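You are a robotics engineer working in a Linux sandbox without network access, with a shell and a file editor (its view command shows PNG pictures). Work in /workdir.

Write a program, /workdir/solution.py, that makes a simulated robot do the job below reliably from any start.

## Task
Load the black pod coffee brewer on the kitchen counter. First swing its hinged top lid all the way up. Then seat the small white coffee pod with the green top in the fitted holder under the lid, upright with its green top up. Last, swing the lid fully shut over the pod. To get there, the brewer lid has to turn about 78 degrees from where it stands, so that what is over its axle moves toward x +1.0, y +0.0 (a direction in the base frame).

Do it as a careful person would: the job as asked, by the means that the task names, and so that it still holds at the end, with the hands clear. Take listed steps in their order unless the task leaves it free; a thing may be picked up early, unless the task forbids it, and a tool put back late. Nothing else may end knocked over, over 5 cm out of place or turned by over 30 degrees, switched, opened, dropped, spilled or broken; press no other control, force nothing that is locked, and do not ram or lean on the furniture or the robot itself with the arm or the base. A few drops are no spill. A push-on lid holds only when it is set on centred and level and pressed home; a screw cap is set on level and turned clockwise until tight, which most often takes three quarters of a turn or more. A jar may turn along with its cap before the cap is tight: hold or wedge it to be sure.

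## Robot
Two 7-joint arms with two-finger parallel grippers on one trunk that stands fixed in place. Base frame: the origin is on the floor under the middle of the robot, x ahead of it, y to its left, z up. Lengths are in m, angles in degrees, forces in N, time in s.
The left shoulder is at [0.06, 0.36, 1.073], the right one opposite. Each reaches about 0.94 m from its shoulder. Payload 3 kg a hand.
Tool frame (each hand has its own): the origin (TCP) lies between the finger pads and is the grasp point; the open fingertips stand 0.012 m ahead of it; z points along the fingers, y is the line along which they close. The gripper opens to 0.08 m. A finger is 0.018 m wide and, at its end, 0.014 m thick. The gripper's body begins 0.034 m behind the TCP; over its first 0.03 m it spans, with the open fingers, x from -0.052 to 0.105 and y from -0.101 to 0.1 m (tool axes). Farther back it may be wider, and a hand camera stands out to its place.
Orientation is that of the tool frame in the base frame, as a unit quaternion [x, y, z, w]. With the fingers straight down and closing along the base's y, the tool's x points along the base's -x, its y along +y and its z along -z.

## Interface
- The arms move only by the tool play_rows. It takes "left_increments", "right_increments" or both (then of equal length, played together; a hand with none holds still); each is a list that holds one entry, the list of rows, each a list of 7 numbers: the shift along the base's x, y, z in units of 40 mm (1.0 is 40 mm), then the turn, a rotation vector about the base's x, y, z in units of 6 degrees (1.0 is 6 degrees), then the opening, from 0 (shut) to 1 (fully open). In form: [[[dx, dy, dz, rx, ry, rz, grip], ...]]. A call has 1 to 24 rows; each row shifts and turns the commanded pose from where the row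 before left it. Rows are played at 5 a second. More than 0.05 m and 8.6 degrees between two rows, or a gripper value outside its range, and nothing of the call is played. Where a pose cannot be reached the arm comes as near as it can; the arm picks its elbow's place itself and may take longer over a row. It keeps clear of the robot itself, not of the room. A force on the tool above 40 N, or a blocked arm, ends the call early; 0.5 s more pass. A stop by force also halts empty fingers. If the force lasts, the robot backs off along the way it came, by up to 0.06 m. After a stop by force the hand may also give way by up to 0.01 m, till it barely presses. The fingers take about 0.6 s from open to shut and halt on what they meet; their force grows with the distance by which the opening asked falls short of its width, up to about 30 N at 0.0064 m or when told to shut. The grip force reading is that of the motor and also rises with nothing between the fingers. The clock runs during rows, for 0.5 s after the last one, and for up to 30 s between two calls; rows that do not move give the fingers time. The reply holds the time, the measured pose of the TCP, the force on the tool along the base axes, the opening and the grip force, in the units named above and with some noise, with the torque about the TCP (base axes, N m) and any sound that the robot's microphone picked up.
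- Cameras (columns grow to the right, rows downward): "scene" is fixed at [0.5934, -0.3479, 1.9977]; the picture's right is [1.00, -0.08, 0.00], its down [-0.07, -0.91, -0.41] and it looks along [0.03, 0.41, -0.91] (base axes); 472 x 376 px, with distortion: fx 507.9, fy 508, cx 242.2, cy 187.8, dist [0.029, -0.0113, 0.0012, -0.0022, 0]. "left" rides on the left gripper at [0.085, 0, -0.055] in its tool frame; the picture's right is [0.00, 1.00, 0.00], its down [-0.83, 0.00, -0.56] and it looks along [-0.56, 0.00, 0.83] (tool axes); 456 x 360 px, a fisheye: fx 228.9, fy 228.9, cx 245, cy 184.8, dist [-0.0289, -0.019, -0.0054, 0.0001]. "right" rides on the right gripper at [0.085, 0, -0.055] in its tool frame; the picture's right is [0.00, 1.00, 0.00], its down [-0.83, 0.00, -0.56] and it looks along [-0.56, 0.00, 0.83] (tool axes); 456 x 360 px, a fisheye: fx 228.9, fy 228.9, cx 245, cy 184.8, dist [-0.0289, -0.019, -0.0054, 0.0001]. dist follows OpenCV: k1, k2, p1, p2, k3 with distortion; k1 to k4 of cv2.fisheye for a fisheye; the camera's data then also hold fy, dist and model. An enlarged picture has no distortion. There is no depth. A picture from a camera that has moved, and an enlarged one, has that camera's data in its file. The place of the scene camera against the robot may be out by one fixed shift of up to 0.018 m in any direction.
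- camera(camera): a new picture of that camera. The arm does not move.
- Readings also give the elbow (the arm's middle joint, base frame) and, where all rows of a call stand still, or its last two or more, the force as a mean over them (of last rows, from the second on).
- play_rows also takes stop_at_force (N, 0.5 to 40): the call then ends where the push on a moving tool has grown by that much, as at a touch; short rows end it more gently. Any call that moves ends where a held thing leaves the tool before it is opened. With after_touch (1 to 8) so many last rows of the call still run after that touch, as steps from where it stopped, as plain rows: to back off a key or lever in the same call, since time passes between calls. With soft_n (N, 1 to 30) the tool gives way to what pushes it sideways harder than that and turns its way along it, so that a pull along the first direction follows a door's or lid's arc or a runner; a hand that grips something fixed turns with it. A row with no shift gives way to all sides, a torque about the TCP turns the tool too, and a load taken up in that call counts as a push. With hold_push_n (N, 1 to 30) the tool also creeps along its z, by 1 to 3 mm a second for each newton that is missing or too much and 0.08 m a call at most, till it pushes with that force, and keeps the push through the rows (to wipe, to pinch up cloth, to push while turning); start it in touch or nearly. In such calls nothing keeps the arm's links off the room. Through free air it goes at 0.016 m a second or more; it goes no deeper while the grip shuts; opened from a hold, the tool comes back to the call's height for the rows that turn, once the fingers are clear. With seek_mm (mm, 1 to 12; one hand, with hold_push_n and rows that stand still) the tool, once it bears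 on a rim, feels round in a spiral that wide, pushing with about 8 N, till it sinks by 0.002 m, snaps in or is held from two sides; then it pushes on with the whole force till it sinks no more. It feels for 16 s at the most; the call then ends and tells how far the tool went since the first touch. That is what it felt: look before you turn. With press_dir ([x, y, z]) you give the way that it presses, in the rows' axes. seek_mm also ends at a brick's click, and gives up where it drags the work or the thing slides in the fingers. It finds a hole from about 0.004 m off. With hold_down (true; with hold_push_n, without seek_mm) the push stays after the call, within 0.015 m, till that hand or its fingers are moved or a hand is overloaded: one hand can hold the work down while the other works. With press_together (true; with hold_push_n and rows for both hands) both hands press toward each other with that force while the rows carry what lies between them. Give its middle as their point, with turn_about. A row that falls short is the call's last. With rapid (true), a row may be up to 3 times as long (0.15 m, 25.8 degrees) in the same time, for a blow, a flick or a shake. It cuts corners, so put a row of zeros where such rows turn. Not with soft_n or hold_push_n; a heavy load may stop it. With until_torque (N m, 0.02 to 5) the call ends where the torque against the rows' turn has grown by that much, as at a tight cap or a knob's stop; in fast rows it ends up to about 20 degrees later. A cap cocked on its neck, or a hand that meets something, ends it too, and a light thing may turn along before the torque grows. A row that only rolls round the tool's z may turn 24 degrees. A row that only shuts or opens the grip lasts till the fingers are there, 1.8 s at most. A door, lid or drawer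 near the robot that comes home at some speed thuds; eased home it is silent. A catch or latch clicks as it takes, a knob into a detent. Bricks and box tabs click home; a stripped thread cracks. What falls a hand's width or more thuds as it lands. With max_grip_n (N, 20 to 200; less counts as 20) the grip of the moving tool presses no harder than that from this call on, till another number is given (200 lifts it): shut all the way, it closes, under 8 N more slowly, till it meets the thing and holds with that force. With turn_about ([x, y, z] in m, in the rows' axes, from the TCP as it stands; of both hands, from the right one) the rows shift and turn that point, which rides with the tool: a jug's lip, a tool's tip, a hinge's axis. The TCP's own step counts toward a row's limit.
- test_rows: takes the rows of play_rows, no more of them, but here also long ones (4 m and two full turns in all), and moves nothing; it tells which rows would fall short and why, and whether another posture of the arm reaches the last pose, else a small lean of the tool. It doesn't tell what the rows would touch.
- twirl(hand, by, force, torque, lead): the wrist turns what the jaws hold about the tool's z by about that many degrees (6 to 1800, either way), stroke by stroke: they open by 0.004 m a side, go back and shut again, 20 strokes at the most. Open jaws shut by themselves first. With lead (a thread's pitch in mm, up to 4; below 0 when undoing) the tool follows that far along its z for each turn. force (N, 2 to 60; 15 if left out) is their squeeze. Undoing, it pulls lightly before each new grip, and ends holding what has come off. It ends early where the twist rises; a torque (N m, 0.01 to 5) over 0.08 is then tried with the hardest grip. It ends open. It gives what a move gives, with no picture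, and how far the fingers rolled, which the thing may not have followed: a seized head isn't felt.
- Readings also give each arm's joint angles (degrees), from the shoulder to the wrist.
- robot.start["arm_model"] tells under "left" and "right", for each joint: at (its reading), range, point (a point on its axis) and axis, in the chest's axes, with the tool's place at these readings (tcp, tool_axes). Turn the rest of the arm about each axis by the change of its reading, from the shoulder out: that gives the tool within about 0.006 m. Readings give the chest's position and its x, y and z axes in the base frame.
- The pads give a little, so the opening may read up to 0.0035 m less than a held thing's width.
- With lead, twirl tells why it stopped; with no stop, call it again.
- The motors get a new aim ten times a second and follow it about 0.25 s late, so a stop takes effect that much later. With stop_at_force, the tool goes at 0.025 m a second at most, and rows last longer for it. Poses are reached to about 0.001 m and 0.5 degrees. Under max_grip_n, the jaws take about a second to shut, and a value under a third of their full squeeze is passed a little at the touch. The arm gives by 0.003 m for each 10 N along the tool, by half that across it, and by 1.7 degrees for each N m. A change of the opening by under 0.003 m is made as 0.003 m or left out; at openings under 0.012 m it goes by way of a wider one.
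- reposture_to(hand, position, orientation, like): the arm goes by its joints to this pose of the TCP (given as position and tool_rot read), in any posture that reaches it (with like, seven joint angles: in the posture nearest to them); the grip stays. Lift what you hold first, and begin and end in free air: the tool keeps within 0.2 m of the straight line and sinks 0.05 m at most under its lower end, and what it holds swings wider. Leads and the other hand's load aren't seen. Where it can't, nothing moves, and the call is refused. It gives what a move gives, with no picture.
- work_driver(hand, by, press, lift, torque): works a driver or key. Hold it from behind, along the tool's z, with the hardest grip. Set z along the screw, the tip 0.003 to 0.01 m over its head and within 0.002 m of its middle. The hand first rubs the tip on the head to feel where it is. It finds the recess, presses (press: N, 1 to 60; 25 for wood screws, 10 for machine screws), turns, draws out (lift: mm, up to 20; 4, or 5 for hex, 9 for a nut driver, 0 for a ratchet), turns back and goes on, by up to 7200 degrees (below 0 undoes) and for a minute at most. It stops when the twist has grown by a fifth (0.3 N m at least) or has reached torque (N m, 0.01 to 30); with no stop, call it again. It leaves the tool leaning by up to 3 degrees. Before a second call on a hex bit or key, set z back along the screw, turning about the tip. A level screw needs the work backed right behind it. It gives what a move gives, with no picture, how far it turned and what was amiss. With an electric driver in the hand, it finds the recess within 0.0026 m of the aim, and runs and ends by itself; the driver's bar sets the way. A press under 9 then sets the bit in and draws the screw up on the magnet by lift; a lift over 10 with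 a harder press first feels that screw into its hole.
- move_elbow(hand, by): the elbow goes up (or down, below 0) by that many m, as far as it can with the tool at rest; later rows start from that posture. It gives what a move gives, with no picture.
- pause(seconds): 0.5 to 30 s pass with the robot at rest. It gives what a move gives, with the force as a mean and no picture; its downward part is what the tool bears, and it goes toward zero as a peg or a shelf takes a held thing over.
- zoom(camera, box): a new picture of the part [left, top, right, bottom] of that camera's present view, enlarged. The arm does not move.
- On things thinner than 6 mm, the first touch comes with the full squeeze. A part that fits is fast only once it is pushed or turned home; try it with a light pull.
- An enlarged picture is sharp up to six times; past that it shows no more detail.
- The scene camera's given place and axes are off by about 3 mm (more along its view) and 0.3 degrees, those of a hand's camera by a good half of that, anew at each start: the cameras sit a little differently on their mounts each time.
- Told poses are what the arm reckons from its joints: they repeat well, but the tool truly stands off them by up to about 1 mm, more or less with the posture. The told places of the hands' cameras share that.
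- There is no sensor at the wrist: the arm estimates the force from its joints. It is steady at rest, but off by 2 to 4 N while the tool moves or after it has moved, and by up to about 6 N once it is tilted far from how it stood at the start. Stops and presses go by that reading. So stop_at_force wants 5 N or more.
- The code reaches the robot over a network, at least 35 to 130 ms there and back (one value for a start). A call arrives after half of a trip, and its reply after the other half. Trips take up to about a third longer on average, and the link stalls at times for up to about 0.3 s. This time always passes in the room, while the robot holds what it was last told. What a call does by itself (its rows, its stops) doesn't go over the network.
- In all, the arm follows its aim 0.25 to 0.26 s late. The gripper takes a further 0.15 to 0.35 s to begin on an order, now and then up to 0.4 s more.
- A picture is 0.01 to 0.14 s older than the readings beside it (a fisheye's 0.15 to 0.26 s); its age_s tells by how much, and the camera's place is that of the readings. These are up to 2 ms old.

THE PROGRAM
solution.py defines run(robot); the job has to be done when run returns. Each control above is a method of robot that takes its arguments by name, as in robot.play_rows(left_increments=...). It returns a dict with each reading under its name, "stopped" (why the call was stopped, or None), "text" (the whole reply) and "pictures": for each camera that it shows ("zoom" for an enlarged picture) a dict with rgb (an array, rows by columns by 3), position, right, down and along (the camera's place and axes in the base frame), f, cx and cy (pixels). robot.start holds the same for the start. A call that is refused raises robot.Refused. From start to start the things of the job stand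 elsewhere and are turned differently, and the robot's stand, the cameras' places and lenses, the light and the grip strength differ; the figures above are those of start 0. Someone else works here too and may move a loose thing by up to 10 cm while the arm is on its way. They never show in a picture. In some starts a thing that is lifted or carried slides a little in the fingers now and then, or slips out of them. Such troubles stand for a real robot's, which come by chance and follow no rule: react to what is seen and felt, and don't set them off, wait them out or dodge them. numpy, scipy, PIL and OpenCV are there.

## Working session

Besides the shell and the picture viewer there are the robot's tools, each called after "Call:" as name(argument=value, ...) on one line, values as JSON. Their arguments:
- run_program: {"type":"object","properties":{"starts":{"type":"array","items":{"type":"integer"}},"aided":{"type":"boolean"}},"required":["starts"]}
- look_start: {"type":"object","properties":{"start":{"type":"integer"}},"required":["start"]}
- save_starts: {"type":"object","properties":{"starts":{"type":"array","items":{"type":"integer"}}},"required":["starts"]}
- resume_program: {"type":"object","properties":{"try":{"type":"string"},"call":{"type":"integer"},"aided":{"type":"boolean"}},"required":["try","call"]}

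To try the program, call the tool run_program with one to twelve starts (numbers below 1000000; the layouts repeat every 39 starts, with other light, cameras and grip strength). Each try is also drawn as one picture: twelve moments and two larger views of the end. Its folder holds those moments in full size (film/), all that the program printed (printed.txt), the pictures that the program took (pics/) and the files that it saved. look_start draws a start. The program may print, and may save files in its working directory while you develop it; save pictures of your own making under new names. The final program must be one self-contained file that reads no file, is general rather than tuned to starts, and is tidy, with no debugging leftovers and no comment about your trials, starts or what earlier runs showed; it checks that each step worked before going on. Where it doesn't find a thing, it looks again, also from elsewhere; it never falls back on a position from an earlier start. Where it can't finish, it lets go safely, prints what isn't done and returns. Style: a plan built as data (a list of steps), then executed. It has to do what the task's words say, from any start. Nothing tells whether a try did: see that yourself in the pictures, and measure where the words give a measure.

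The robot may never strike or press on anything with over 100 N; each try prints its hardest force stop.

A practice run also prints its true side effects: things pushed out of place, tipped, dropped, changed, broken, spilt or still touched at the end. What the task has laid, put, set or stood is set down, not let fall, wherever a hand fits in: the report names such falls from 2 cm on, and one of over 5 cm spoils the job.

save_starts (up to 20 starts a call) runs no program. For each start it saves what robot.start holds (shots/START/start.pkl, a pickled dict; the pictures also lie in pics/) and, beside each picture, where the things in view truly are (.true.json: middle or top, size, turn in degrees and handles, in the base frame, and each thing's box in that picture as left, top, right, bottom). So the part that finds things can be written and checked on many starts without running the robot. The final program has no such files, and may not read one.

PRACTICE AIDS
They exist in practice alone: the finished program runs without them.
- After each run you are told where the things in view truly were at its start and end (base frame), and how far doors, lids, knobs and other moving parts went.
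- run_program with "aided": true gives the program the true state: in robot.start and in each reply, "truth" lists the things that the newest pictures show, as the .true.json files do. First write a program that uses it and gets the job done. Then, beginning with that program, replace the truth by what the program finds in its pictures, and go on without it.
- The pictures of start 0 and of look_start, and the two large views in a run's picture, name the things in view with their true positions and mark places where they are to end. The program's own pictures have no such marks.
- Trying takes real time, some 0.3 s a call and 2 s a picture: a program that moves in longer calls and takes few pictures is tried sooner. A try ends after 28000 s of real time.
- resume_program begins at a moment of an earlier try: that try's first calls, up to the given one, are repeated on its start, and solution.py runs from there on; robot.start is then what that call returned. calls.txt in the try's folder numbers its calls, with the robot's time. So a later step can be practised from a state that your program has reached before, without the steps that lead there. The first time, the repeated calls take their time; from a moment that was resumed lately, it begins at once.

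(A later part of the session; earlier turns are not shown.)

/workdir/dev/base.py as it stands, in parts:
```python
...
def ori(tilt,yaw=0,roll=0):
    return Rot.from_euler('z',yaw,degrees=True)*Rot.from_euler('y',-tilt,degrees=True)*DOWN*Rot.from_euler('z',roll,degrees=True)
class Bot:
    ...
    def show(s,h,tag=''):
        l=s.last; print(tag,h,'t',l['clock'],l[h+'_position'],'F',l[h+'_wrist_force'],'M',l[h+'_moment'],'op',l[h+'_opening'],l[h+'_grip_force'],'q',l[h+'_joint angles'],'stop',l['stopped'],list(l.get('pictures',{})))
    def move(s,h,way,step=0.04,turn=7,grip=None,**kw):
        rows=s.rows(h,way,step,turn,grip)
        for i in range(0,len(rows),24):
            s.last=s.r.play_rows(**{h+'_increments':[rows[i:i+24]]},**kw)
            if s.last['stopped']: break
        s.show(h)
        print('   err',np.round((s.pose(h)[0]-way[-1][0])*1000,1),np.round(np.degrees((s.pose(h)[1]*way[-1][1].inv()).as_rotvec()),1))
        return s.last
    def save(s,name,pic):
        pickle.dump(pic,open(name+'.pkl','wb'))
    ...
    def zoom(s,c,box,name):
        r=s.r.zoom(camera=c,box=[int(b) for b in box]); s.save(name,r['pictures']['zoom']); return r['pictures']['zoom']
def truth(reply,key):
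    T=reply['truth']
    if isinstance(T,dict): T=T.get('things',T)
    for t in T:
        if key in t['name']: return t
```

View /workdir/pics/a.png

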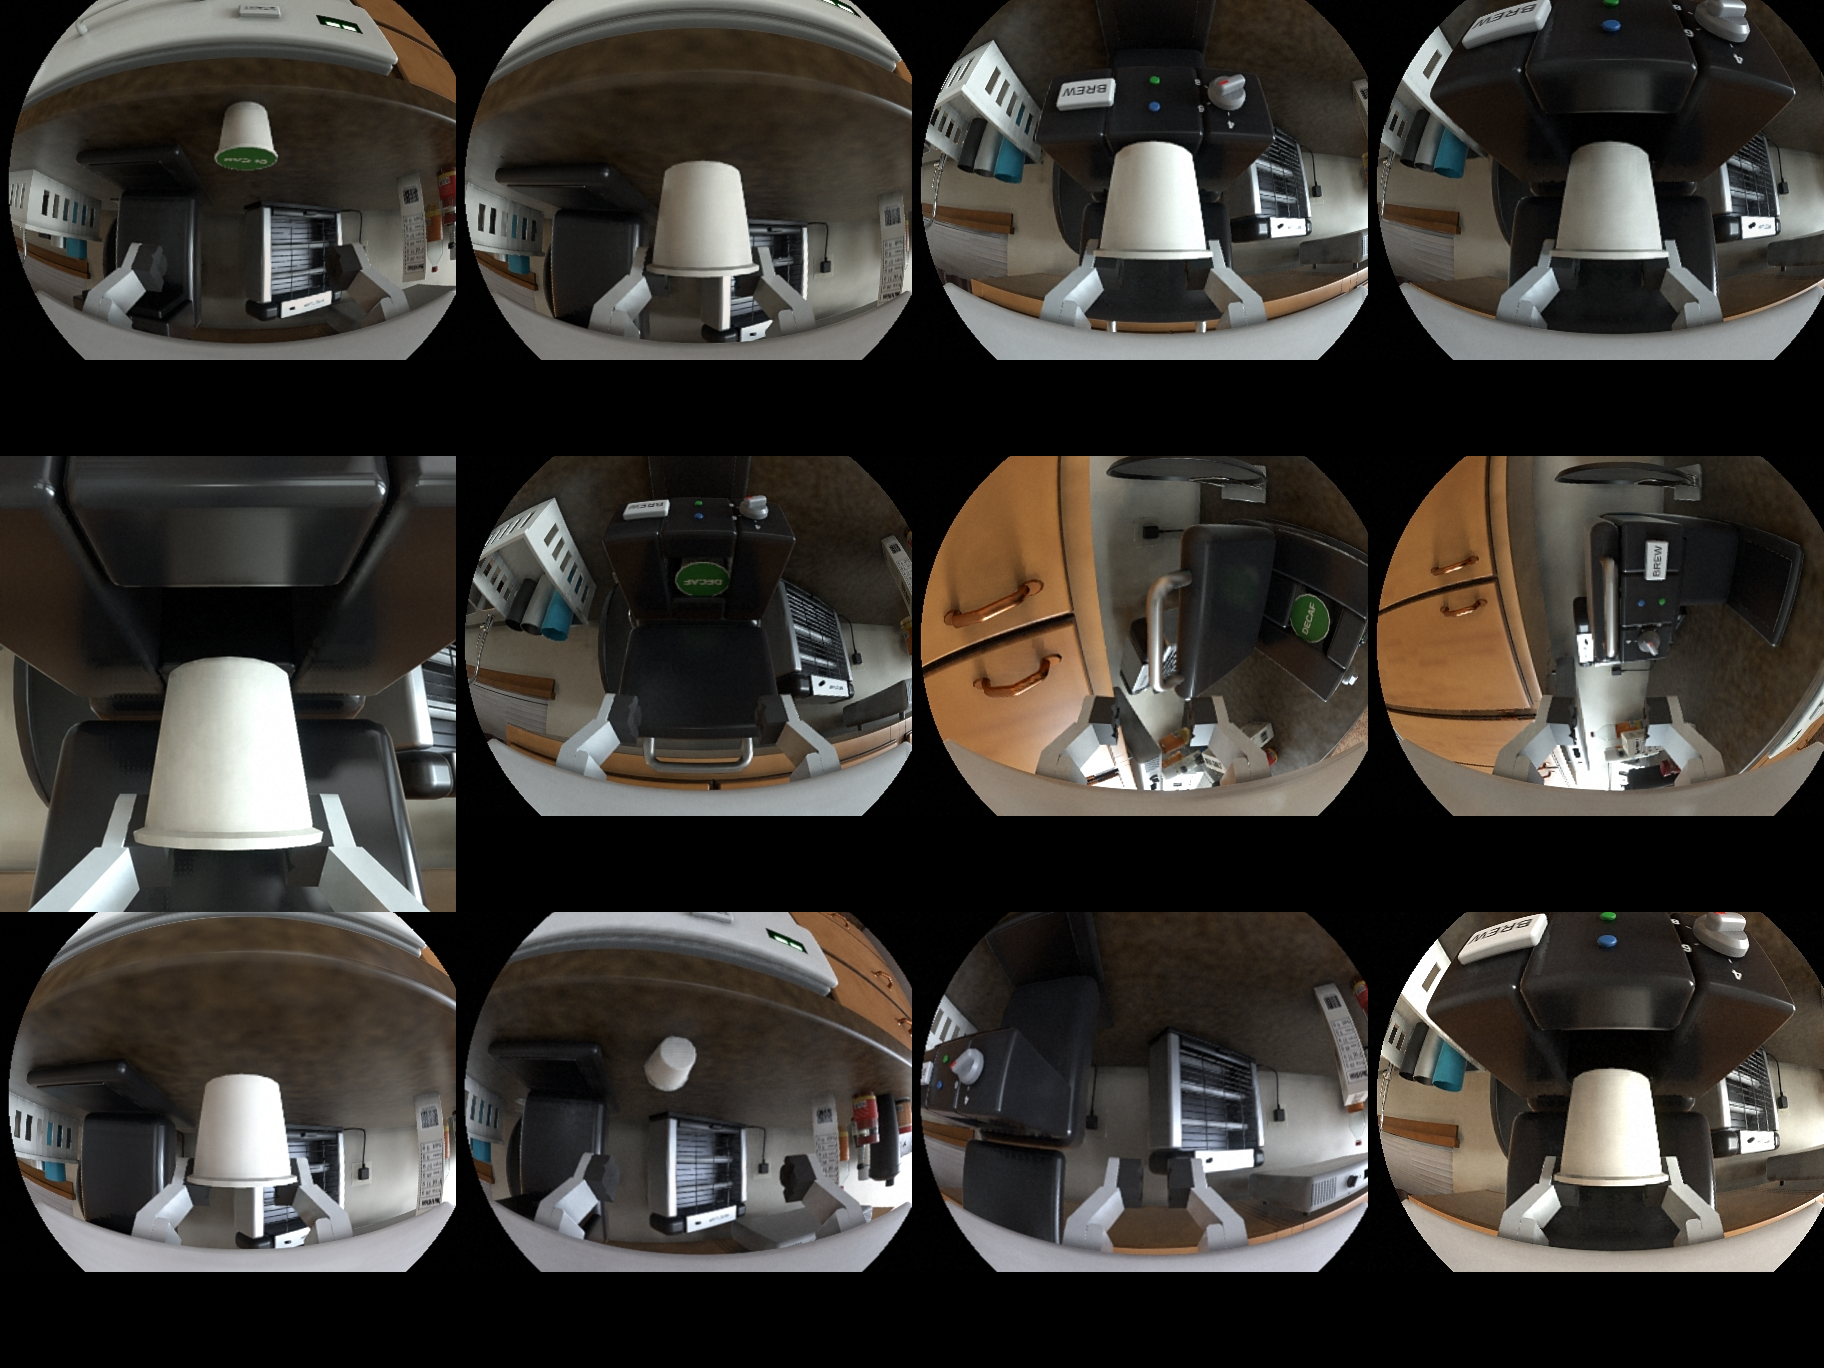

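```bash
cd /workdir; cat > dev/e5.py <<'E'
def run(robot):
    import sys,io
    b=Bot(robot); LOG=open('log.txt','w'); out=sys.stdout; sys.stdout=LOG
    def say(*a): print(*a); print(*a,file=out)
    lid=truth(robot.start,'lid')
    H=np.array(lid['handles'][0]); V=np.array(lid['pivot'])
    def bar(a): return V+Rot.from_euler('y',a,degrees=True).apply(H-V)
    def pose(a,back=0.005):
        R=ori(80-22*a/80,0,-90); return bar(a)-R.apply([0,0,back]),R
    def grip(h,g,n=1):
        b.last=robot.play_rows(**{h+'_increments':[[[0,0,0,0,0,0,g]]*n]},max_grip_n=20); b.grip[h]=g; b.show(h,'GRIP')
    def snap(c,tag,box=None):
        r=robot.camera(camera=c) if box is None else robot.zoom(camera=c,box=box)
        p=r['pictures'][c if box is None else 'zoom']; p['truth']=r['truth']; b.save(tag,p); return r
    def tl(tag):
        t=truth(snap('right',tag),'brewer lid'); say(tag,t and (t['now'],t['pivot']),b.last['right_wrist_force'],b.last['right_opening'],[l for l in b.last['text'].split('\n') if 'heard' in l])
    def tp(tag):
        t=truth(snap('right',tag),'coffee pod'); say(tag,t and (t['centre'],t['tilt'],t['yaw']),b.last['right_opening'])
    b.move('left',[(np.array([0.38,0.30,1.33]),ori(20))])
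    b.move('right',[(np.array([0.38,-0.2,1.33]),ori(20))])
    for c in('left','right','scene'): snap(c,'park_'+c)
    b.move('right',[(np.array([0.42,-0.15,1.30]),ori(40))]); snap('right','far'); snap('right','farz',[145,85,345,245])
    b.move('right',[(H+[-0.06,0,0.10],ori(30))]); snap('right','near'); snap('right','nearz',[165,105,325,265])
    r=robot.test_rows(right_increments=[[[5,0,0,0,0,0,1],[5,0,0,0,0,0,1]]]); print(r)
    r=robot.test_rows(right_increments=[[[-1,0,0,0,0,0,1],[0,0,1,0,0,0,1]]]); print(r)
    b.move('right',[(H+[-0.13,0,0.10],ori(45,0,-45)),pose(0,0.06)],grip=0.3); tl('a0')
    b.move('right',[pose(0)],step=0.015,stop_at_force=10)
    p,R=pose(0); b.move('right',[(p+R.apply([0.0,0,0])-[0,0,0.014],R)],step=0.002,stop_at_force=6); say('touch',b.pose('right')[0]-p,b.last['right_opening'])
    b.move('right',[pose(0)]); grip('right',0); grip('right',0.17,3); tl('caged')
    b.move('right',[pose(a) for a in (2,4,6,8)],step=0.008); tl('8')
    b.move('right',[pose(a) for a in range(12,41,4)],step=0.012); 
    b.move('right',[pose(40,0.06)],step=0.012); tl('a40'); b.move('right',[pose(40)],step=0.012,grip=0.3); grip('right',0.17,3)
    b.move('right',[pose(a) for a in range(44,73,4)],step=0.012); tl('72')
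    b.move('right',[pose(a) for a in range(73,87,1)],step=0.012,stop_at_force=6); tl('stop'); d=b.pose('right')[0]+b.pose('right')[1].apply([0,0,0.005])-V; A=np.degrees(np.arctan2(d[2],-d[0]))-0.4; say('ang',A)
    b.move('right',[pose(80)],step=0.012); tl('back')
    b.move('right',[pose(80,0.06)],step=0.012); tl('a80')
    b.move('right',[(np.array([0.38,-0.2,1.33]),ori(20))],grip=1)
    for c in('left','right','scene'): snap(c,'open_'+c)
    t=truth(robot.start,'pod'); P=np.array(t['centre']); yaw=(t['yaw']+30)%90-30
    R=ori(40,yaw); T=P+[0,0,0.025]
    b.move('right',[(T+[0,0,0.1]-R.apply([0,0,0.15]),R),(T-R.apply([0,0,0.10]),R)],grip=1); snap('right','pre'); snap('right','prez',[185,80,305,200])
    b.move('right',[(T,R)],step=0.02); grip('right',0); tp('grip')
    Ho=V+[-0.06,0,-0.012]
    b.move('right',[(T+[0,0,0.04],R),(np.array([V[0]-0.15,V[1]+0.21,1.0]),ori(40)),(np.array([V[0]-0.15,V[1]+0.21,1.228]),ori(40)),(Ho+[-0.02,0,0.068],ori(40))],step=0.03); tp('hover'); snap('right','hoverz',[105,0,385,280])
    t=truth(snap('right','x'),'coffee pod'); d=np.array(t['centre'])-b.pose('right')[0]; d[2]=0
    b.move('right',[(Ho-d+[0,0,0.06],ori(40)),(Ho-d+[0,0,0.025],ori(40))],step=0.01,stop_at_force=8)
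    b.move('right',[(Ho-d+[0,0,0.01],ori(40))],step=0.002,stop_at_force=6); tp('down')
    p,R=b.pose('right'); b.move('right',[(p+[0,0,0.001],R)])
    w=b.last['right_opening']
    grip('right',(w+0.003)/0.08,3); tp('rel1'); grip('right',(w+0.012)/0.08); tp('rel2')
    b.move('right',[(Ho+[-0.01,0,0.05],ori(40)),(Ho+[-0.05,0,0.12],ori(35))],step=0.02); tp('seated')
    b.move('right',[(pose(80,0.14)[0],ori(50,0,-45)),pose(80,0.06)],grip=0.3)
    b.move('right',[pose(80)],step=0.015,stop_at_force=10)
    grip('right',0); grip('right',0.17,3); tl('c80')
    b.move('right',[pose(a) for a in range(76,8,-4)],step=0.012); tl('c12')
    b.move('right',[pose(a) for a in range(11,-5,-1)],step=0.012,stop_at_force=15); tl('c0'); say(b.pose('right')[0]-pose(0)[0],b.last['stopped'] and 1)
    b.move('right',[pose(0)]); grip('right',0.3)
    b.move('right',[pose(0,0.06)]); tl('end')
    LOG.close(); sys.stdout=out
E
cat dev/base.py dev/e5.py > solution.py
```

```text
(no output)
```

Call:
run_program(starts=[16,23,33], aided=true)

```text
start 16: the program ran to its end; ended at 89 s after 74 calls; force stops 0; side effects: none; picture: runs/010_start16/film.png
truly, at the start (base frame, m): brewer lid middle [0.785, -0.12, 1.173], turned to -0.0 degrees (shut 0.0, open 80.0); decaf coffee pod middle [0.685, 0.104, 0.932], turned 56.0 degrees; brew button middle [0.726, -0.16, 1.132], slid to -0.0 (shut 0.0, open 0.003); cup size dial middle [0.722, -0.078, 1.132], turned to 60.0 degrees (shut 0.0, open 120.0)
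truly, at the end (base frame, m): brewer lid middle [0.785, -0.116, 1.173], turned to -0.0 degrees (shut 0.0, open 80.0); decaf coffee pod middle [0.707, 0.077, 0.932], turned 3.0 degrees; brew button middle [0.725, -0.155, 1.132], slid to -0.0 (shut 0.0, open 0.003); cup size dial middle [0.723, -0.073, 1.132], turned to 60.0 degrees (shut 0.0, open 120.0); pod coffee brewer middle [0.875, -0.117, 1.04], turned -91.0 degrees; brewer water tank middle [0.975, -0.119, 1.028], turned 179.0 degrees; dishwasher start button middle [0.626, 0.045, 0.812], slid to -0.0 (shut 0.0, open 0.003); dishwasher dial middle [0.622, -0.305, 0.795], turned to 0.0 degrees (shut 0.0, open 120.0)
truly, parts that move: brewer lid turns from 0 (shut) to 80 (open) degrees: -0 at the start, -0 to 80 on the way, -0 at the end; brew button slides from 0 (shut) to 3 (open) mm: -0 at the start, -0 to -0 on the way, -0 at the end; cup size dial turns from 0 (shut) to 120 (open) degrees: 60 at the start, 60 to 60 on the way, 60 at the end; dishwasher start button slides from 0 (shut) to 3 (open) mm: -0 at the start, -0 to -0 on the way, -0 at the end; dishwasher dial turns from 0 (shut) to 120 (open) degrees: 0 at the start, 0 to 0 on the way, 0 at the end; radio tuning knob turns from 0 (shut) to 240 (open) degrees: 40 at the start, 40 to 40 on the way, 40 at the end; bug lamp switch turns from 0 (shut) to 40 (open) degrees: -0 at the start, -0 to -0 on the way, -0 at the end
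a0 (-0.0, [0.845, -0.12, 1.172]) [4.5, 1.1, -2.5] 0.024 []
touch [ 2.24038765e-04  1.00000000e-04 -6.86824089e-03] 0.0245
caged (-0.0, [0.845, -0.12, 1.172]) [4.4, 1.0, -1.4] 0.0138 []
8 (7.3, [0.845, -0.12, 1.172]) [3.7, 2.3, -3.7] 0.0139 []
a40 (38.9, [0.845, -0.12, 1.172]) [5.4, 1.7, -1.6] 0.0138 []
72 (71.2, [0.845, -0.12, 1.172]) [2.6, 1.6, -5.0] 0.0143 []
stop (80.0, [0.845, -0.12, 1.172]) [0.4, 0.3, -3.2] 0.0143 []
ang 81.06501166790083
back (80.0, [0.845, -0.12, 1.172]) [3.4, 1.1, -1.0] 0.0138 []
a80 (80.0, [0.845, -0.12, 1.172]) [4.1, 2.1, -1.3] 0.0138 []
grip ([0.684, 0.104, 0.932], 0, 56.0) 0.0296
hover ([0.707, 0.077, 0.932], 0, 3.0) 0.0
down ([0.707, 0.077, 0.932], 0, 3.0) 0.0
rel1 ([0.707, 0.077, 0.932], 0, 3.0) 0.0015
rel2 ([0.707, 0.077, 0.932], 0, 3.0) 0.0117
seated ([0.707, 0.077, 0.932], 0, 3.0) 0.0126
c80 (79.8, [0.845, -0.117, 1.172]) [4.0, 1.8, -1.6] 0.0138 []
c12 (12.5, [0.845, -0.117, 1.172]) [4.8, 1.1, -1.2] 0.0138 []
c0 (-0.0, [0.845, -0.117, 1.172]) [5.9, 2.0, 2.1] 0.0146 ['heard: click']
[ 2.24038765e-04  1.00000000e-04 -2.26824089e-03] 1
end (-0.0, [0.845, -0.117, 1.172]) [5.3, 2.2, -2.1] 0.024 []

start 23: the program ran to its end; ended at 89 s after 73 calls; force stops 0; side effects: none; picture: runs/010_start23/film.png
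truly, at the start (base frame, m): brewer lid middle [0.785, -0.12, 1.173], turned to -0.0 degrees (shut 0.0, open 80.0); decaf coffee pod middle [0.674, 0.157, 0.932], turned -65.0 degrees; brew button middle [0.726, -0.16, 1.132], slid to -0.0 (shut 0.0, open 0.003); cup size dial middle [0.722, -0.078, 1.132], turned to 60.0 degrees (shut 0.0, open 120.0)
truly, at the end (base frame, m): brewer lid middle [0.786, -0.12, 1.173], turned to -0.0 degrees (shut 0.0, open 80.0); decaf coffee pod middle [0.783, -0.126, 1.132], turned -83.0 degrees; cup size dial middle [0.723, -0.078, 1.132], turned to 60.0 degrees (shut 0.0, open 120.0); brew button middle [0.726, -0.16, 1.132], slid to -0.0 (shut 0.0, open 0.003); pod coffee brewer middle [0.875, -0.12, 1.04], turned -90.0 degrees; brewer water tank middle [0.975, -0.12, 1.028], turned 180.0 degrees; dishwasher start button middle [0.626, 0.045, 0.812], slid to -0.0 (shut 0.0, open 0.003); dishwasher dial middle [0.622, -0.305, 0.795], turned to 0.0 degrees (shut 0.0, open 120.0)
truly, parts that move: brewer lid turns from 0 (shut) to 80 (open) degrees: -0 at the start, -0 to 80 on the way, -0 at the end; brew button slides from 0 (shut) to 3 (open) mm: -0 at the start, -0 to -0 on the way, -0 at the end; cup size dial turns from 0 (shut) to 120 (open) degrees: 60 at the start, 60 to 60 on the way, 60 at the end; dishwasher start button slides from 0 (shut) to 3 (open) mm: -0 at the start, -0 to -0 on the way, -0 at the end; dishwasher dial turns from 0 (shut) to 120 (open) degrees: 0 at the start, 0 to 0 on the way, 0 at the end; bug lamp switch turns from 0 (shut) to 40 (open) degrees: -0 at the start, -0 to -0 on the way, -0 at the end
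a0 (-0.0, [0.845, -0.12, 1.172]) [0.4, 3.4, -3.6] 0.0242 []
touch [ 5.24038765e-04  1.00000000e-04 -7.86824089e-03] 0.0244
caged (-0.0, [0.845, -0.12, 1.172]) [-1.3, 2.0, -6.1] 0.0138 []
8 (7.4, [0.845, -0.12, 1.172]) [-0.6, 2.6, -7.6] 0.014 []
a40 (39.1, [0.845, -0.12, 1.172]) [0.1, 2.1, -4.4] 0.0138 []
72 (71.3, [0.845, -0.12, 1.172]) [-3.6, 1.6, -6.2] 0.014 []
stop (80.0, [0.845, -0.12, 1.172]) [-3.3, 0.4, -3.0] 0.0142 []
ang 81.4771535300171
back (80.0, [0.845, -0.12, 1.172]) [-0.8, 2.8, -2.8] 0.0138 []
a80 (80.0, [0.845, -0.12, 1.172]) [-0.2, 1.9, -3.9] 0.0138 []
grip ([0.673, 0.158, 0.932], 0, -65.0) 0.0296
hover ([0.765, -0.119, 1.204], 0, -90.0) 0.0296
down ([0.785, -0.12, 1.151], 0, -90.0) 0.0296
rel1 ([0.783, -0.126, 1.132], 0, -83.0) 0.0324
rel2 ([0.783, -0.126, 1.132], 0, -83.0) 0.0416
seated ([0.783, -0.126, 1.132], 0, -83.0) 0.0416
c80 (79.6, [0.845, -0.12, 1.172]) [-0.8, 0.8, -2.3] 0.0136 []
c12 (12.1, [0.845, -0.12, 1.172]) [0.5, 3.8, -4.5] 0.0136 []
c0 (-0.0, [0.845, -0.12, 1.172]) [-0.8, 3.7, -1.7] 0.014 ['heard: click']
[-7.59612349e-05  2.00000000e-04 -8.68240888e-04] 1
end (-0.0, [0.845, -0.12, 1.172]) [1.6, 3.0, -5.2] 0.0242 []

start 33: the program ran to its end; ended at 94 s after 73 calls; force stops 0; side effects: coffee pod tipped; picture: runs/010_start33/film.png
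truly, at the start (base frame, m): brewer lid middle [0.785, -0.17, 1.173], turned to -0.0 degrees (shut 0.0, open 80.0); decaf coffee pod middle [0.686, 0.18, 0.932], turned -8.0 degrees
truly, at the end (base frame, m): brewer lid middle [0.795, -0.207, 1.173], turned to -0.0 degrees (shut 0.0, open 80.0); decaf coffee pod middle [0.682, 0.14, 0.925], turned -8.0 degrees; cup size dial middle [0.727, -0.173, 1.132], turned to 60.0 degrees (shut 0.0, open 120.0); brew button middle [0.741, -0.254, 1.132], slid to -0.0 (shut 0.0, open 0.003); pod coffee brewer middle [0.884, -0.197, 1.04], turned -83.0 degrees; brewer water tank middle [0.984, -0.185, 1.028], turned -173.0 degrees; dishwasher start button middle [0.626, -0.005, 0.812], slid to -0.0 (shut 0.0, open 0.003); dishwasher dial middle [0.622, -0.355, 0.795], turned to 0.0 degrees (shut 0.0, open 120.0)
truly, parts that move: brewer lid turns from 0 (shut) to 80 (open) degrees: -0 at the start, -0 to 80 on the way, -0 at the end; brew button slides from 0 (shut) to 3 (open) mm: -0 at the start, -0 to -0 on the way, -0 at the end; cup size dial turns from 0 (shut) to 120 (open) degrees: 60 at the start, 60 to 60.1 on the way, 60 at the end; dishwasher start button slides from 0 (shut) to 3 (open) mm: -0 at the start, -0 to -0 on the way, -0 at the end; dishwasher dial turns from 0 (shut) to 120 (open) degrees: 0 at the start, 0 to 0 on the way, 0 at the end; radio tuning knob turns from 0 (shut) to 240 (open) degrees: 40 at the start, 40 to 40 on the way, 40 at the end; towel chest top drawer slides from 0 (shut) to 370 (open) mm: 0 at the start, 0 to 0 on the way, 0 at the end; bug lamp switch turns from 0 (shut) to 40 (open) degrees: -0 at the start, -0 to -0 on the way, -0 at the end
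a0 (-0.0, [0.845, -0.17, 1.172]) [2.4, 1.3, 0.3] 0.024 []
touch [ 0.00032404  0.0001     -0.00786824] 0.0245
caged (-0.0, [0.845, -0.17, 1.172]) [2.8, 2.6, 0.5] 0.0139 []
8 (7.7, [0.845, -0.17, 1.172]) [2.3, 2.4, -1.0] 0.0139 []
a40 (39.5, [0.845, -0.17, 1.172]) [4.4, 2.1, 0.5] 0.0139 []
72 (71.2, [0.845, -0.17, 1.172]) [2.1, 1.2, -1.7] 0.0139 []
stop (80.0, [0.845, -0.17, 1.172]) [1.4, 3.1, -1.9] 0.0142 []
ang 80.47617353900935
back (80.0, [0.845, -0.17, 1.172]) [3.4, 2.6, -1.4] 0.0139 []
a80 (80.0, [0.845, -0.17, 1.172]) [3.3, 3.1, 1.1] 0.0139 []
grip ([0.686, 0.18, 0.932], 0, -8.0) 0.0295
hover ([0.682, 0.14, 0.925], 90, -8.0) 0.0
down ([0.682, 0.14, 0.925], 90, -8.0) 0.0
rel1 ([0.682, 0.14, 0.925], 90, -8.0) 0.0022
rel2 ([0.682, 0.14, 0.925], 90, -8.0) 0.0122
seated ([0.682, 0.14, 0.925], 90, -8.0) 0.0122
c80 (79.9, [0.854, -0.2, 1.172]) [3.7, 2.4, 2.1] 0.0137 []
c12 (11.8, [0.854, -0.2, 1.172]) [3.4, 1.7, 1.4] 0.0134 []
c0 (-0.0, [0.854, -0.2, 1.172]) [1.5, 4.1, 4.9] 0.0139 ['heard: click']
[-0.00097596  0.0006     -0.00296824] 1
end (-0.0, [0.854, -0.2, 1.172]) [3.7, 3.5, 1.4] 0.0235 []
```

```bash
cd /workdir; grep -E "^\{" runs/010_start16/log.txt | cut -c1-900; grep -E "stop [^N]" runs/010_start16/log.txt | sed 's/.*stop /stop /' | cut -c1-250 | sort | uniq; cat > dev/e6.py <<'E'
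def run(robot):
    import sys,io
    b=Bot(robot); LOG=open('log.txt','w'); out=sys.stdout; sys.stdout=LOG
    def say(*a): print(*a); print(*a,file=out)
    h='left'
    def grip(g,n=1):
        b.last=robot.play_rows(**{h+'_increments':[[[0,0,0,0,0,0,g]]*n]},max_grip_n=20); b.grip[h]=g; b.show(h,'GRIP'); return truth(b.last,'coffee pod')
    t=truth(robot.start,'pod'); P=np.array(t['centre']); R=ori(40,0)
    b.move(h,[(P+[-0.1,0,0.15],R)])
    robot.camera(camera='left')
    res={}
    for k in range(40):
        mode=k%4; t=grip(1)
        if t['tilt']>5: say('tipped'); break
        P=np.array(t['centre']); R=ori(40,(t['yaw']+45)%90-45)
        up=0.025 if mode<3 else 0.029
        T=P+[0,0,up]; b.move(h,[(T,R)],step=0.02); grip(0)
        b.move(h,[(np.r_[T[:2],0.932+0.043],ori(40,0))],step=0.01,turn=4); t0=truth(b.last,'coffee pod'); w=b.last[h+'_opening']
        if mode==0 or mode==3: t1=grip(1)
        if mode==1: t1=grip(0.55)
        if mode==2:
            b.last=robot.play_rows(**{h+'_increments':[[[0,0,0,0,0,0,1]]*4]},max_grip_n=200); b.grip[h]=1; t1=truth(b.last,'coffee pod')
        res.setdefault(mode,[]).append((*np.round((np.array(t1['centre'])-t0['centre'])*1000).astype(int).tolist(),int(t1['yaw']-t0['yaw'])))
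    for m in res: say(m,res[m])
    LOG.close(); sys.stdout=out
E
cat dev/base.py dev/e6.py > solution.py
```

```text
{'stopped': None, 'text': 'right hand would fall short: row 1, 2 (row 1: the arm is stretched; short by 0.01 m and 0.0 degrees; no clear posture reaches the last pose from here)', 'right hand would fall short': 'row 1, 2 (row 1: the arm is stretched; short by 0.01 m and 0.0 degrees; no clear posture reaches the last pose from here)', 'truth': [{'name': 'brewer lid', 'centre': [0.785, -0.12, 1.173], 'handles': [[0.706, -0.12, 1.173]], 'moves': 'turns', 'axis': [0.0, 1.0, 0.0], 'pivot': [0.845, -0.12, 1.172], 'now': -0.0, 'shut_open': [0.0, 80.0]}, {'name': 'decaf coffee pod', 'centre': [0.685, 0.104, 0.932], 'size': [0.03, 0.03, 0.044], 'yaw': 56.0, 'tilt': 0, 'foot_top_z': [0.91, 0.954]}, {'name': 'cup size dial', 'centre': [0.722, -0.078, 1.132], 'handles': [[0.719, -0.078, 1.132]], 'moves': 'turns', 'axis': [1.0, 0.0, 0.0], 'pivot': [0.73, -0.078, 1.132], 'now': 60.0, 'shut_open': [0.0
{'stopped': None, 'text': 'every row is in reach', 'every row is in reach': '', 'truth': [{'name': 'brewer lid', 'centre': [0.785, -0.12, 1.173], 'handles': [[0.706, -0.12, 1.173]], 'moves': 'turns', 'axis': [0.0, 1.0, 0.0], 'pivot': [0.845, -0.12, 1.172], 'now': -0.0, 'shut_open': [0.0, 80.0]}, {'name': 'decaf coffee pod', 'centre': [0.685, 0.104, 0.932], 'size': [0.03, 0.03, 0.044], 'yaw': 56.0, 'tilt': 0, 'foot_top_z': [0.91, 0.954]}, {'name': 'cup size dial', 'centre': [0.722, -0.078, 1.132], 'handles': [[0.719, -0.078, 1.132]], 'moves': 'turns', 'axis': [1.0, 0.0, 0.0], 'pivot': [0.73, -0.078, 1.132], 'now': 60.0, 'shut_open': [0.0, 120.0]}, {'name': 'brew button', 'centre': [0.726, -0.16, 1.132], 'handles': [[0.723, -0.16, 1.132]], 'moves': 'slides', 'axis': [1.0,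 0.0, 0.0], 'now': -0.0, 'shut_open': [0.0, 0.003]}, {'name': 'pod coffee brewer', 'centre': [0.875, -0.12, 1.04], 'size
stop (80.0, [0.845, -0.12, 1.172]) [0.4, 0.3, -3.2] 0.0143 []
stop stopped in row 11 (right hand): the force on the tool changed by as much as was asked; the commanded pose now lies on the row's line, as far along as the tool got []
stop stopped in row 16 (right hand): the force on the tool changed by as much as was asked; the commanded pose now lies on the row's line, as far along as the tool got []
stop stopped in row 17 (right hand): the held thing left the tool; the commanded pose is now the measured one []
stop stopped in row 7 (right hand): the force on the tool changed by as much as was asked; the commanded pose now lies on the row's line, as far along as the tool got []
```

Call:
run_program(starts=[0,11], aided=true)

```text
start 0: the program ran to its end; ended at 30 s after 18 calls; force stops 0; side effects: coffee pod tipped; picture: runs/011_start0/film.png
truly, at the start (base frame, m): brewer lid middle [0.735, -0.12, 1.173], turned to -0.0 degrees (shut 0.0, open 80.0); decaf coffee pod middle [0.725, 0.121, 0.932], turned -38.0 degrees; cup size dial middle [0.672, -0.078, 1.132], turned to 60.0 degrees (shut 0.0, open 120.0); brew button middle [0.676, -0.16, 1.132], slid to -0.0 (shut 0.0, open 0.003)
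truly, at the end (base frame, m): brewer lid middle [0.735, -0.12, 1.173], turned to -0.0 degrees (shut 0.0, open 80.0); decaf coffee pod middle [0.724, 0.085, 0.925], turned 0.0 degrees; pod holder top [0.735, -0.12, 1.11], turned -90.0 degrees; dishwasher start button middle [0.576, 0.045, 0.812], slid to -0.0 (shut 0.0, open 0.003); cup size dial middle [0.672, -0.078, 1.132], turned to 60.0 degrees (shut 0.0, open 120.0); pod coffee brewer middle [0.825, -0.12, 1.04], turned -90.0 degrees; sea salt box middle [0.82, 0.37, 1.01], turned -135.0 degrees; chili flakes jar middle [0.735, 0.415, 0.962], turned -135.0 degrees; brewer water tank middle [0.925, -0.12, 1.028], turned 180.0 degrees; brew button middle [0.676, -0.16, 1.132], slid to -0.0 (shut 0.0, open 0.003); bug lamp tray middle [1.087, 0.184, 0.93], slid to 0.0 (shut 0.0, open 0.06); bug lamp middle [1.095, 0.18, 1.06], turned -118.0 degrees; shaker cup middle [0.75, 0.525, 0.993], turned 180.0 degrees; shaker lid middle [0.75, 0.525, 1.099], turned 180.0 degrees; radio tuning knob middle [0.879, 0.415, 1.258], turned to 40.0 degrees (shut 0.0, open 240.0)
truly, parts that move: brewer lid turns from 0 (shut) to 80 (open) degrees: -0 at the start, -0 to -0 on the way, -0 at the end; cup size dial turns from 0 (shut) to 120 (open) degrees: 60 at the start, 60 to 60 on the way, 60 at the end; brew button slides from 0 (shut) to 3 (open) mm: -0 at the start, -0 to -0 on the way, -0 at the end; dishwasher start button slides from 0 (shut) to 3 (open) mm: -0 at the start, -0 to -0 on the way, -0 at the end; radio tuning knob turns from 0 (shut) to 240 (open) degrees: 40 at the start, 40 to 40 on the way, 40 at the end; bug lamp tray slides from 0 (shut) to 60 (open) mm: 0 at the start, 0 to 0 on the way, 0 at the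 end
tipped
0 [(0, 0, -18, 0)]
1 [(0, 0, -18, -1)]
2 [(0, -36, -26, 0)]

start 11: the program ran to its end; ended at 105 s after 68 calls; force stops 0; side effects: coffee pod tipped; picture: runs/011_start11/film.png
truly, at the start (base frame, m): brewer lid middle [0.785, -0.12, 1.173], turned to -0.0 degrees (shut 0.0, open 80.0); decaf coffee pod middle [0.727, 0.155, 0.932], turned -21.0 degrees
truly, at the end (base frame, m): brewer lid middle [0.785, -0.12, 1.173], turned to -0.0 degrees (shut 0.0, open 80.0); decaf coffee pod middle [0.756, 0.158, 0.925], turned 8.0 degrees; pod holder top [0.785, -0.12, 1.11], turned -90.0 degrees; dishwasher start button middle [0.626, 0.045, 0.812], slid to -0.0 (shut 0.0, open 0.003); cup size dial middle [0.722, -0.078, 1.132], turned to 60.0 degrees (shut 0.0, open 120.0); sea salt box middle [0.87, 0.37, 1.01], turned -135.0 degrees; pod coffee brewer middle [0.875, -0.12, 1.04], turned -90.0 degrees; chili flakes jar middle [0.785, 0.415, 0.962], turned -135.0 degrees; brew button middle [0.726, -0.16, 1.132], slid to -0.0 (shut 0.0, open 0.003); brewer water tank middle [0.975, -0.12, 1.028], turned 180.0 degrees; bug lamp tray middle [1.137, 0.184, 0.93], slid to 0.0 (shut 0.0, open 0.06); shaker cup middle [0.8, 0.525, 0.993], turned 180.0 degrees; bug lamp middle [1.145, 0.18, 1.06], turned -118.0 degrees; shaker lid middle [0.8, 0.525, 1.099], turned 180.0 degrees
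truly, parts that move: brewer lid turns from 0 (shut) to 80 (open) degrees: -0 at the start, -0 to -0 on the way, -0 at the end; cup size dial turns from 0 (shut) to 120 (open) degrees: 60 at the start, 60 to 60 on the way, 60 at the end; dishwasher start button slides from 0 (shut) to 3 (open) mm: -0 at the start, -0 to -0 on the way, -0 at the end; brew button slides from 0 (shut) to 3 (open) mm: -0 at the start, -0 to -0 on the way, -0 at the end; radio tuning knob turns from 0 (shut) to 240 (open) degrees: 40 at the start, 40 to 40 on the way, 40 at the end; bug lamp tray slides from 0 (shut) to 60 (open) mm: 0 at the start, 0 to 0 on the way, 0 at the end
tipped
0 [(0, -2, -18, -1), (0, 0, -19, 0), (-2, -4, -18, 10), (-1, 29, -25, 8)]
1 [(18, -20, -19, -8), (1, 1, -18, 0), (-4, -4, -18, -1)]
2 [(7, -1, -17, 0), (0, 0, -18, 0), (-2, 0, -18, -5)]
3 [(16, 10, -14, 7), (0, -8, -13, 2), (0, 2, -13, -6)]
```

```bash
cd /workdir; ls; ls runs | head -80; cat dev/base.py; cat dev/geo.py; cat dev/mont.py
```

```text
dev
pics
runs
shots
solution.py
start0
tab.py
002_start1
004_start0
005_start0
006_start0
007_start1
007_start3
007_start5
007_start7
008_start1
008_start3
008_start5
008_start7
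009_start0
009_start11
009_start12
009_start14
009_start4
009_start6
009_start7
009_start8
010_start16
010_start23
010_start33
011_start0
011_start11
import numpy as np, pickle, math
from scipy.spatial.transform import Rotation as Rot
DOWN=Rot.from_quat([0,1,0,0])
def ori(tilt,yaw=0,roll=0):
    return Rot.from_euler('z',yaw,degrees=True)*Rot.from_euler('y',-tilt,degrees=True)*DOWN*Rot.from_euler('z',roll,degrees=True)
class Bot:
    def __init__(s,robot):
        s.r=robot; s.last=robot.start; s.n=0
        s.grip={h:min(1,robot.start[h+'_opening']/0.08) for h in('left','right')}
        s.cmd={h:s.pose(h) for h in('left','right')}
    def pose(s,h): return np.array(s.last[h+'_position']),Rot.from_quat(s.last[h+'_tool_rot'])
    def rows(s,h,way,step=0.04,turn=7,grip=None):
        p,R=s.pose(h); rows=[]
        if grip is not None: s.grip[h]=grip
        for q,Q in way:
            d=np.array(q)-p; w=np.degrees((Q*R.inv()).as_rotvec())
            n=max(1,math.ceil(np.linalg.norm(d)/step),math.ceil(np.linalg.norm(w)/turn))
            rows+=[[*map(float,d/n/0.04),*map(float,w/n/6),float(s.grip[h])]]*n
            p,R=np.array(q),Q
        return rows
    def show(s,h,tag=''):
        l=s.last; print(tag,h,'t',l['clock'],l[h+'_position'],'F',l[h+'_wrist_force'],'M',l[h+'_moment'],'op',l[h+'_opening'],l[h+'_grip_force'],'q',l[h+'_joint angles'],'stop',l['stopped'],list(l.get('pictures',{})))
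    def move(s,h,way,step=0.04,turn=7,grip=None,**kw):
        rows=s.rows(h,way,step,turn,grip)
        for i in range(0,len(rows),24):
            s.last=s.r.play_rows(**{h+'_increments':[rows[i:i+24]]},**kw)
            if s.last['stopped']: break
        s.show(h)
        print('   err',np.round((s.pose(h)[0]-way[-1][0])*1000,1),np.round(np.degrees((s.pose(h)[1]*way[-1][1].inv()).as_rotvec()),1))
        return s.last
    def save(s,name,pic):
        pickle.dump(pic,open(name+'.pkl','wb'))
    def cam(s,c,name):
        r=s.r.camera(camera=c); s.save(name,r['pictures'][c]); return r['pictures'][c]
    def zoom(s,c,box,name):
        r=s.r.zoom(camera=c,box=[int(b) for b in box]); s.save(name,r['pictures']['zoom']); return r['pictures']['zoom']
def truth(reply,key):
    T=reply['truth']
    if isinstance(T,dict): T=T.get('things',T)
    for t in T:
        if key in t['name']: return t
import numpy as np,pickle,cv2,json
from PIL import Image
def load(f):
    if f.endswith('pkl'): return pickle.load(open(f,'rb'))
    p=json.load(open(f[:-4]+'.json')); p['rgb']=np.array(Image.open(f).convert('RGB'))
    for k in('position','right','down','along'): p[k]=np.array(p[k])
    return p
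def axes(p): return np.array([p['right'],p['down'],p['along']],float)
def K(p): return np.array([[p['f'],0,p['cx']],[0,p.get('fy',p['f']),p['cy']],[0,0,1.]])
def ray(p,uv):
    uv=np.array(uv,float).reshape(-1,1,2)
    if p.get('model')=='fisheye': n=cv2.fisheye.undistortPoints(uv,K(p),np.array(p['dist'],float))
    else: n=cv2.undistortPoints(uv,K(p),np.array(p.get('dist',[0]*5),float))
    d=np.c_[n.reshape(-1,2),np.ones(len(n))]@axes(p)
    return d/np.linalg.norm(d,axis=1)[:,None]
def proj(p,X):
    c=(np.array(X,float).reshape(-1,3)-p['position'])@axes(p).T
    if p.get('model')=='fisheye': return cv2.fisheye.projectPoints(c.reshape(-1,1,3),np.zeros(3),np.zeros(3),K(p),np.array(p['dist'],float))[0].reshape(-1,2)
    return cv2.projectPoints(c,np.zeros(3),np.zeros(3),K(p),np.array(p.get('dist',[0]*5),float))[0].reshape(-1,2)
def plane(p,uv,ax,val):
    d=ray(p,uv); t=(val-p['position'][ax])/d[:,ax]; return p['position']+t[:,None]*d
def tri(obs):
    A=np.zeros((3,3));b=np.zeros(3)
    for p,uv in obs:
        d=ray(p,uv)[0]; M=np.eye(3)-np.outer(d,d); A+=M; b+=M@p['position']
    X=np.linalg.solve(A,b)
    return X.round(4),[np.round(proj(p,X)[0]-uv,1) for p,uv in obs]
import sys,pickle,numpy as np
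from PIL import Image
out=sys.argv[1]; n=int(sys.argv[2]); ims=[]
for f in sys.argv[3:]:
    im=Image.fromarray(pickle.load(open(f,'rb'))['rgb']) if f.endswith('pkl') else Image.open(f).convert('RGB')
    ims.append(im)
w=max(i.width for i in ims);h=max(i.height for i in ims)
W=Image.new('RGB',(w*n,h*((len(ims)+n-1)//n)))
for k,i in enumerate(ims): W.paste(i,(w*(k%n),h*(k//n)))
W.save(out); print(W.size,[i.size for i in ims])
```

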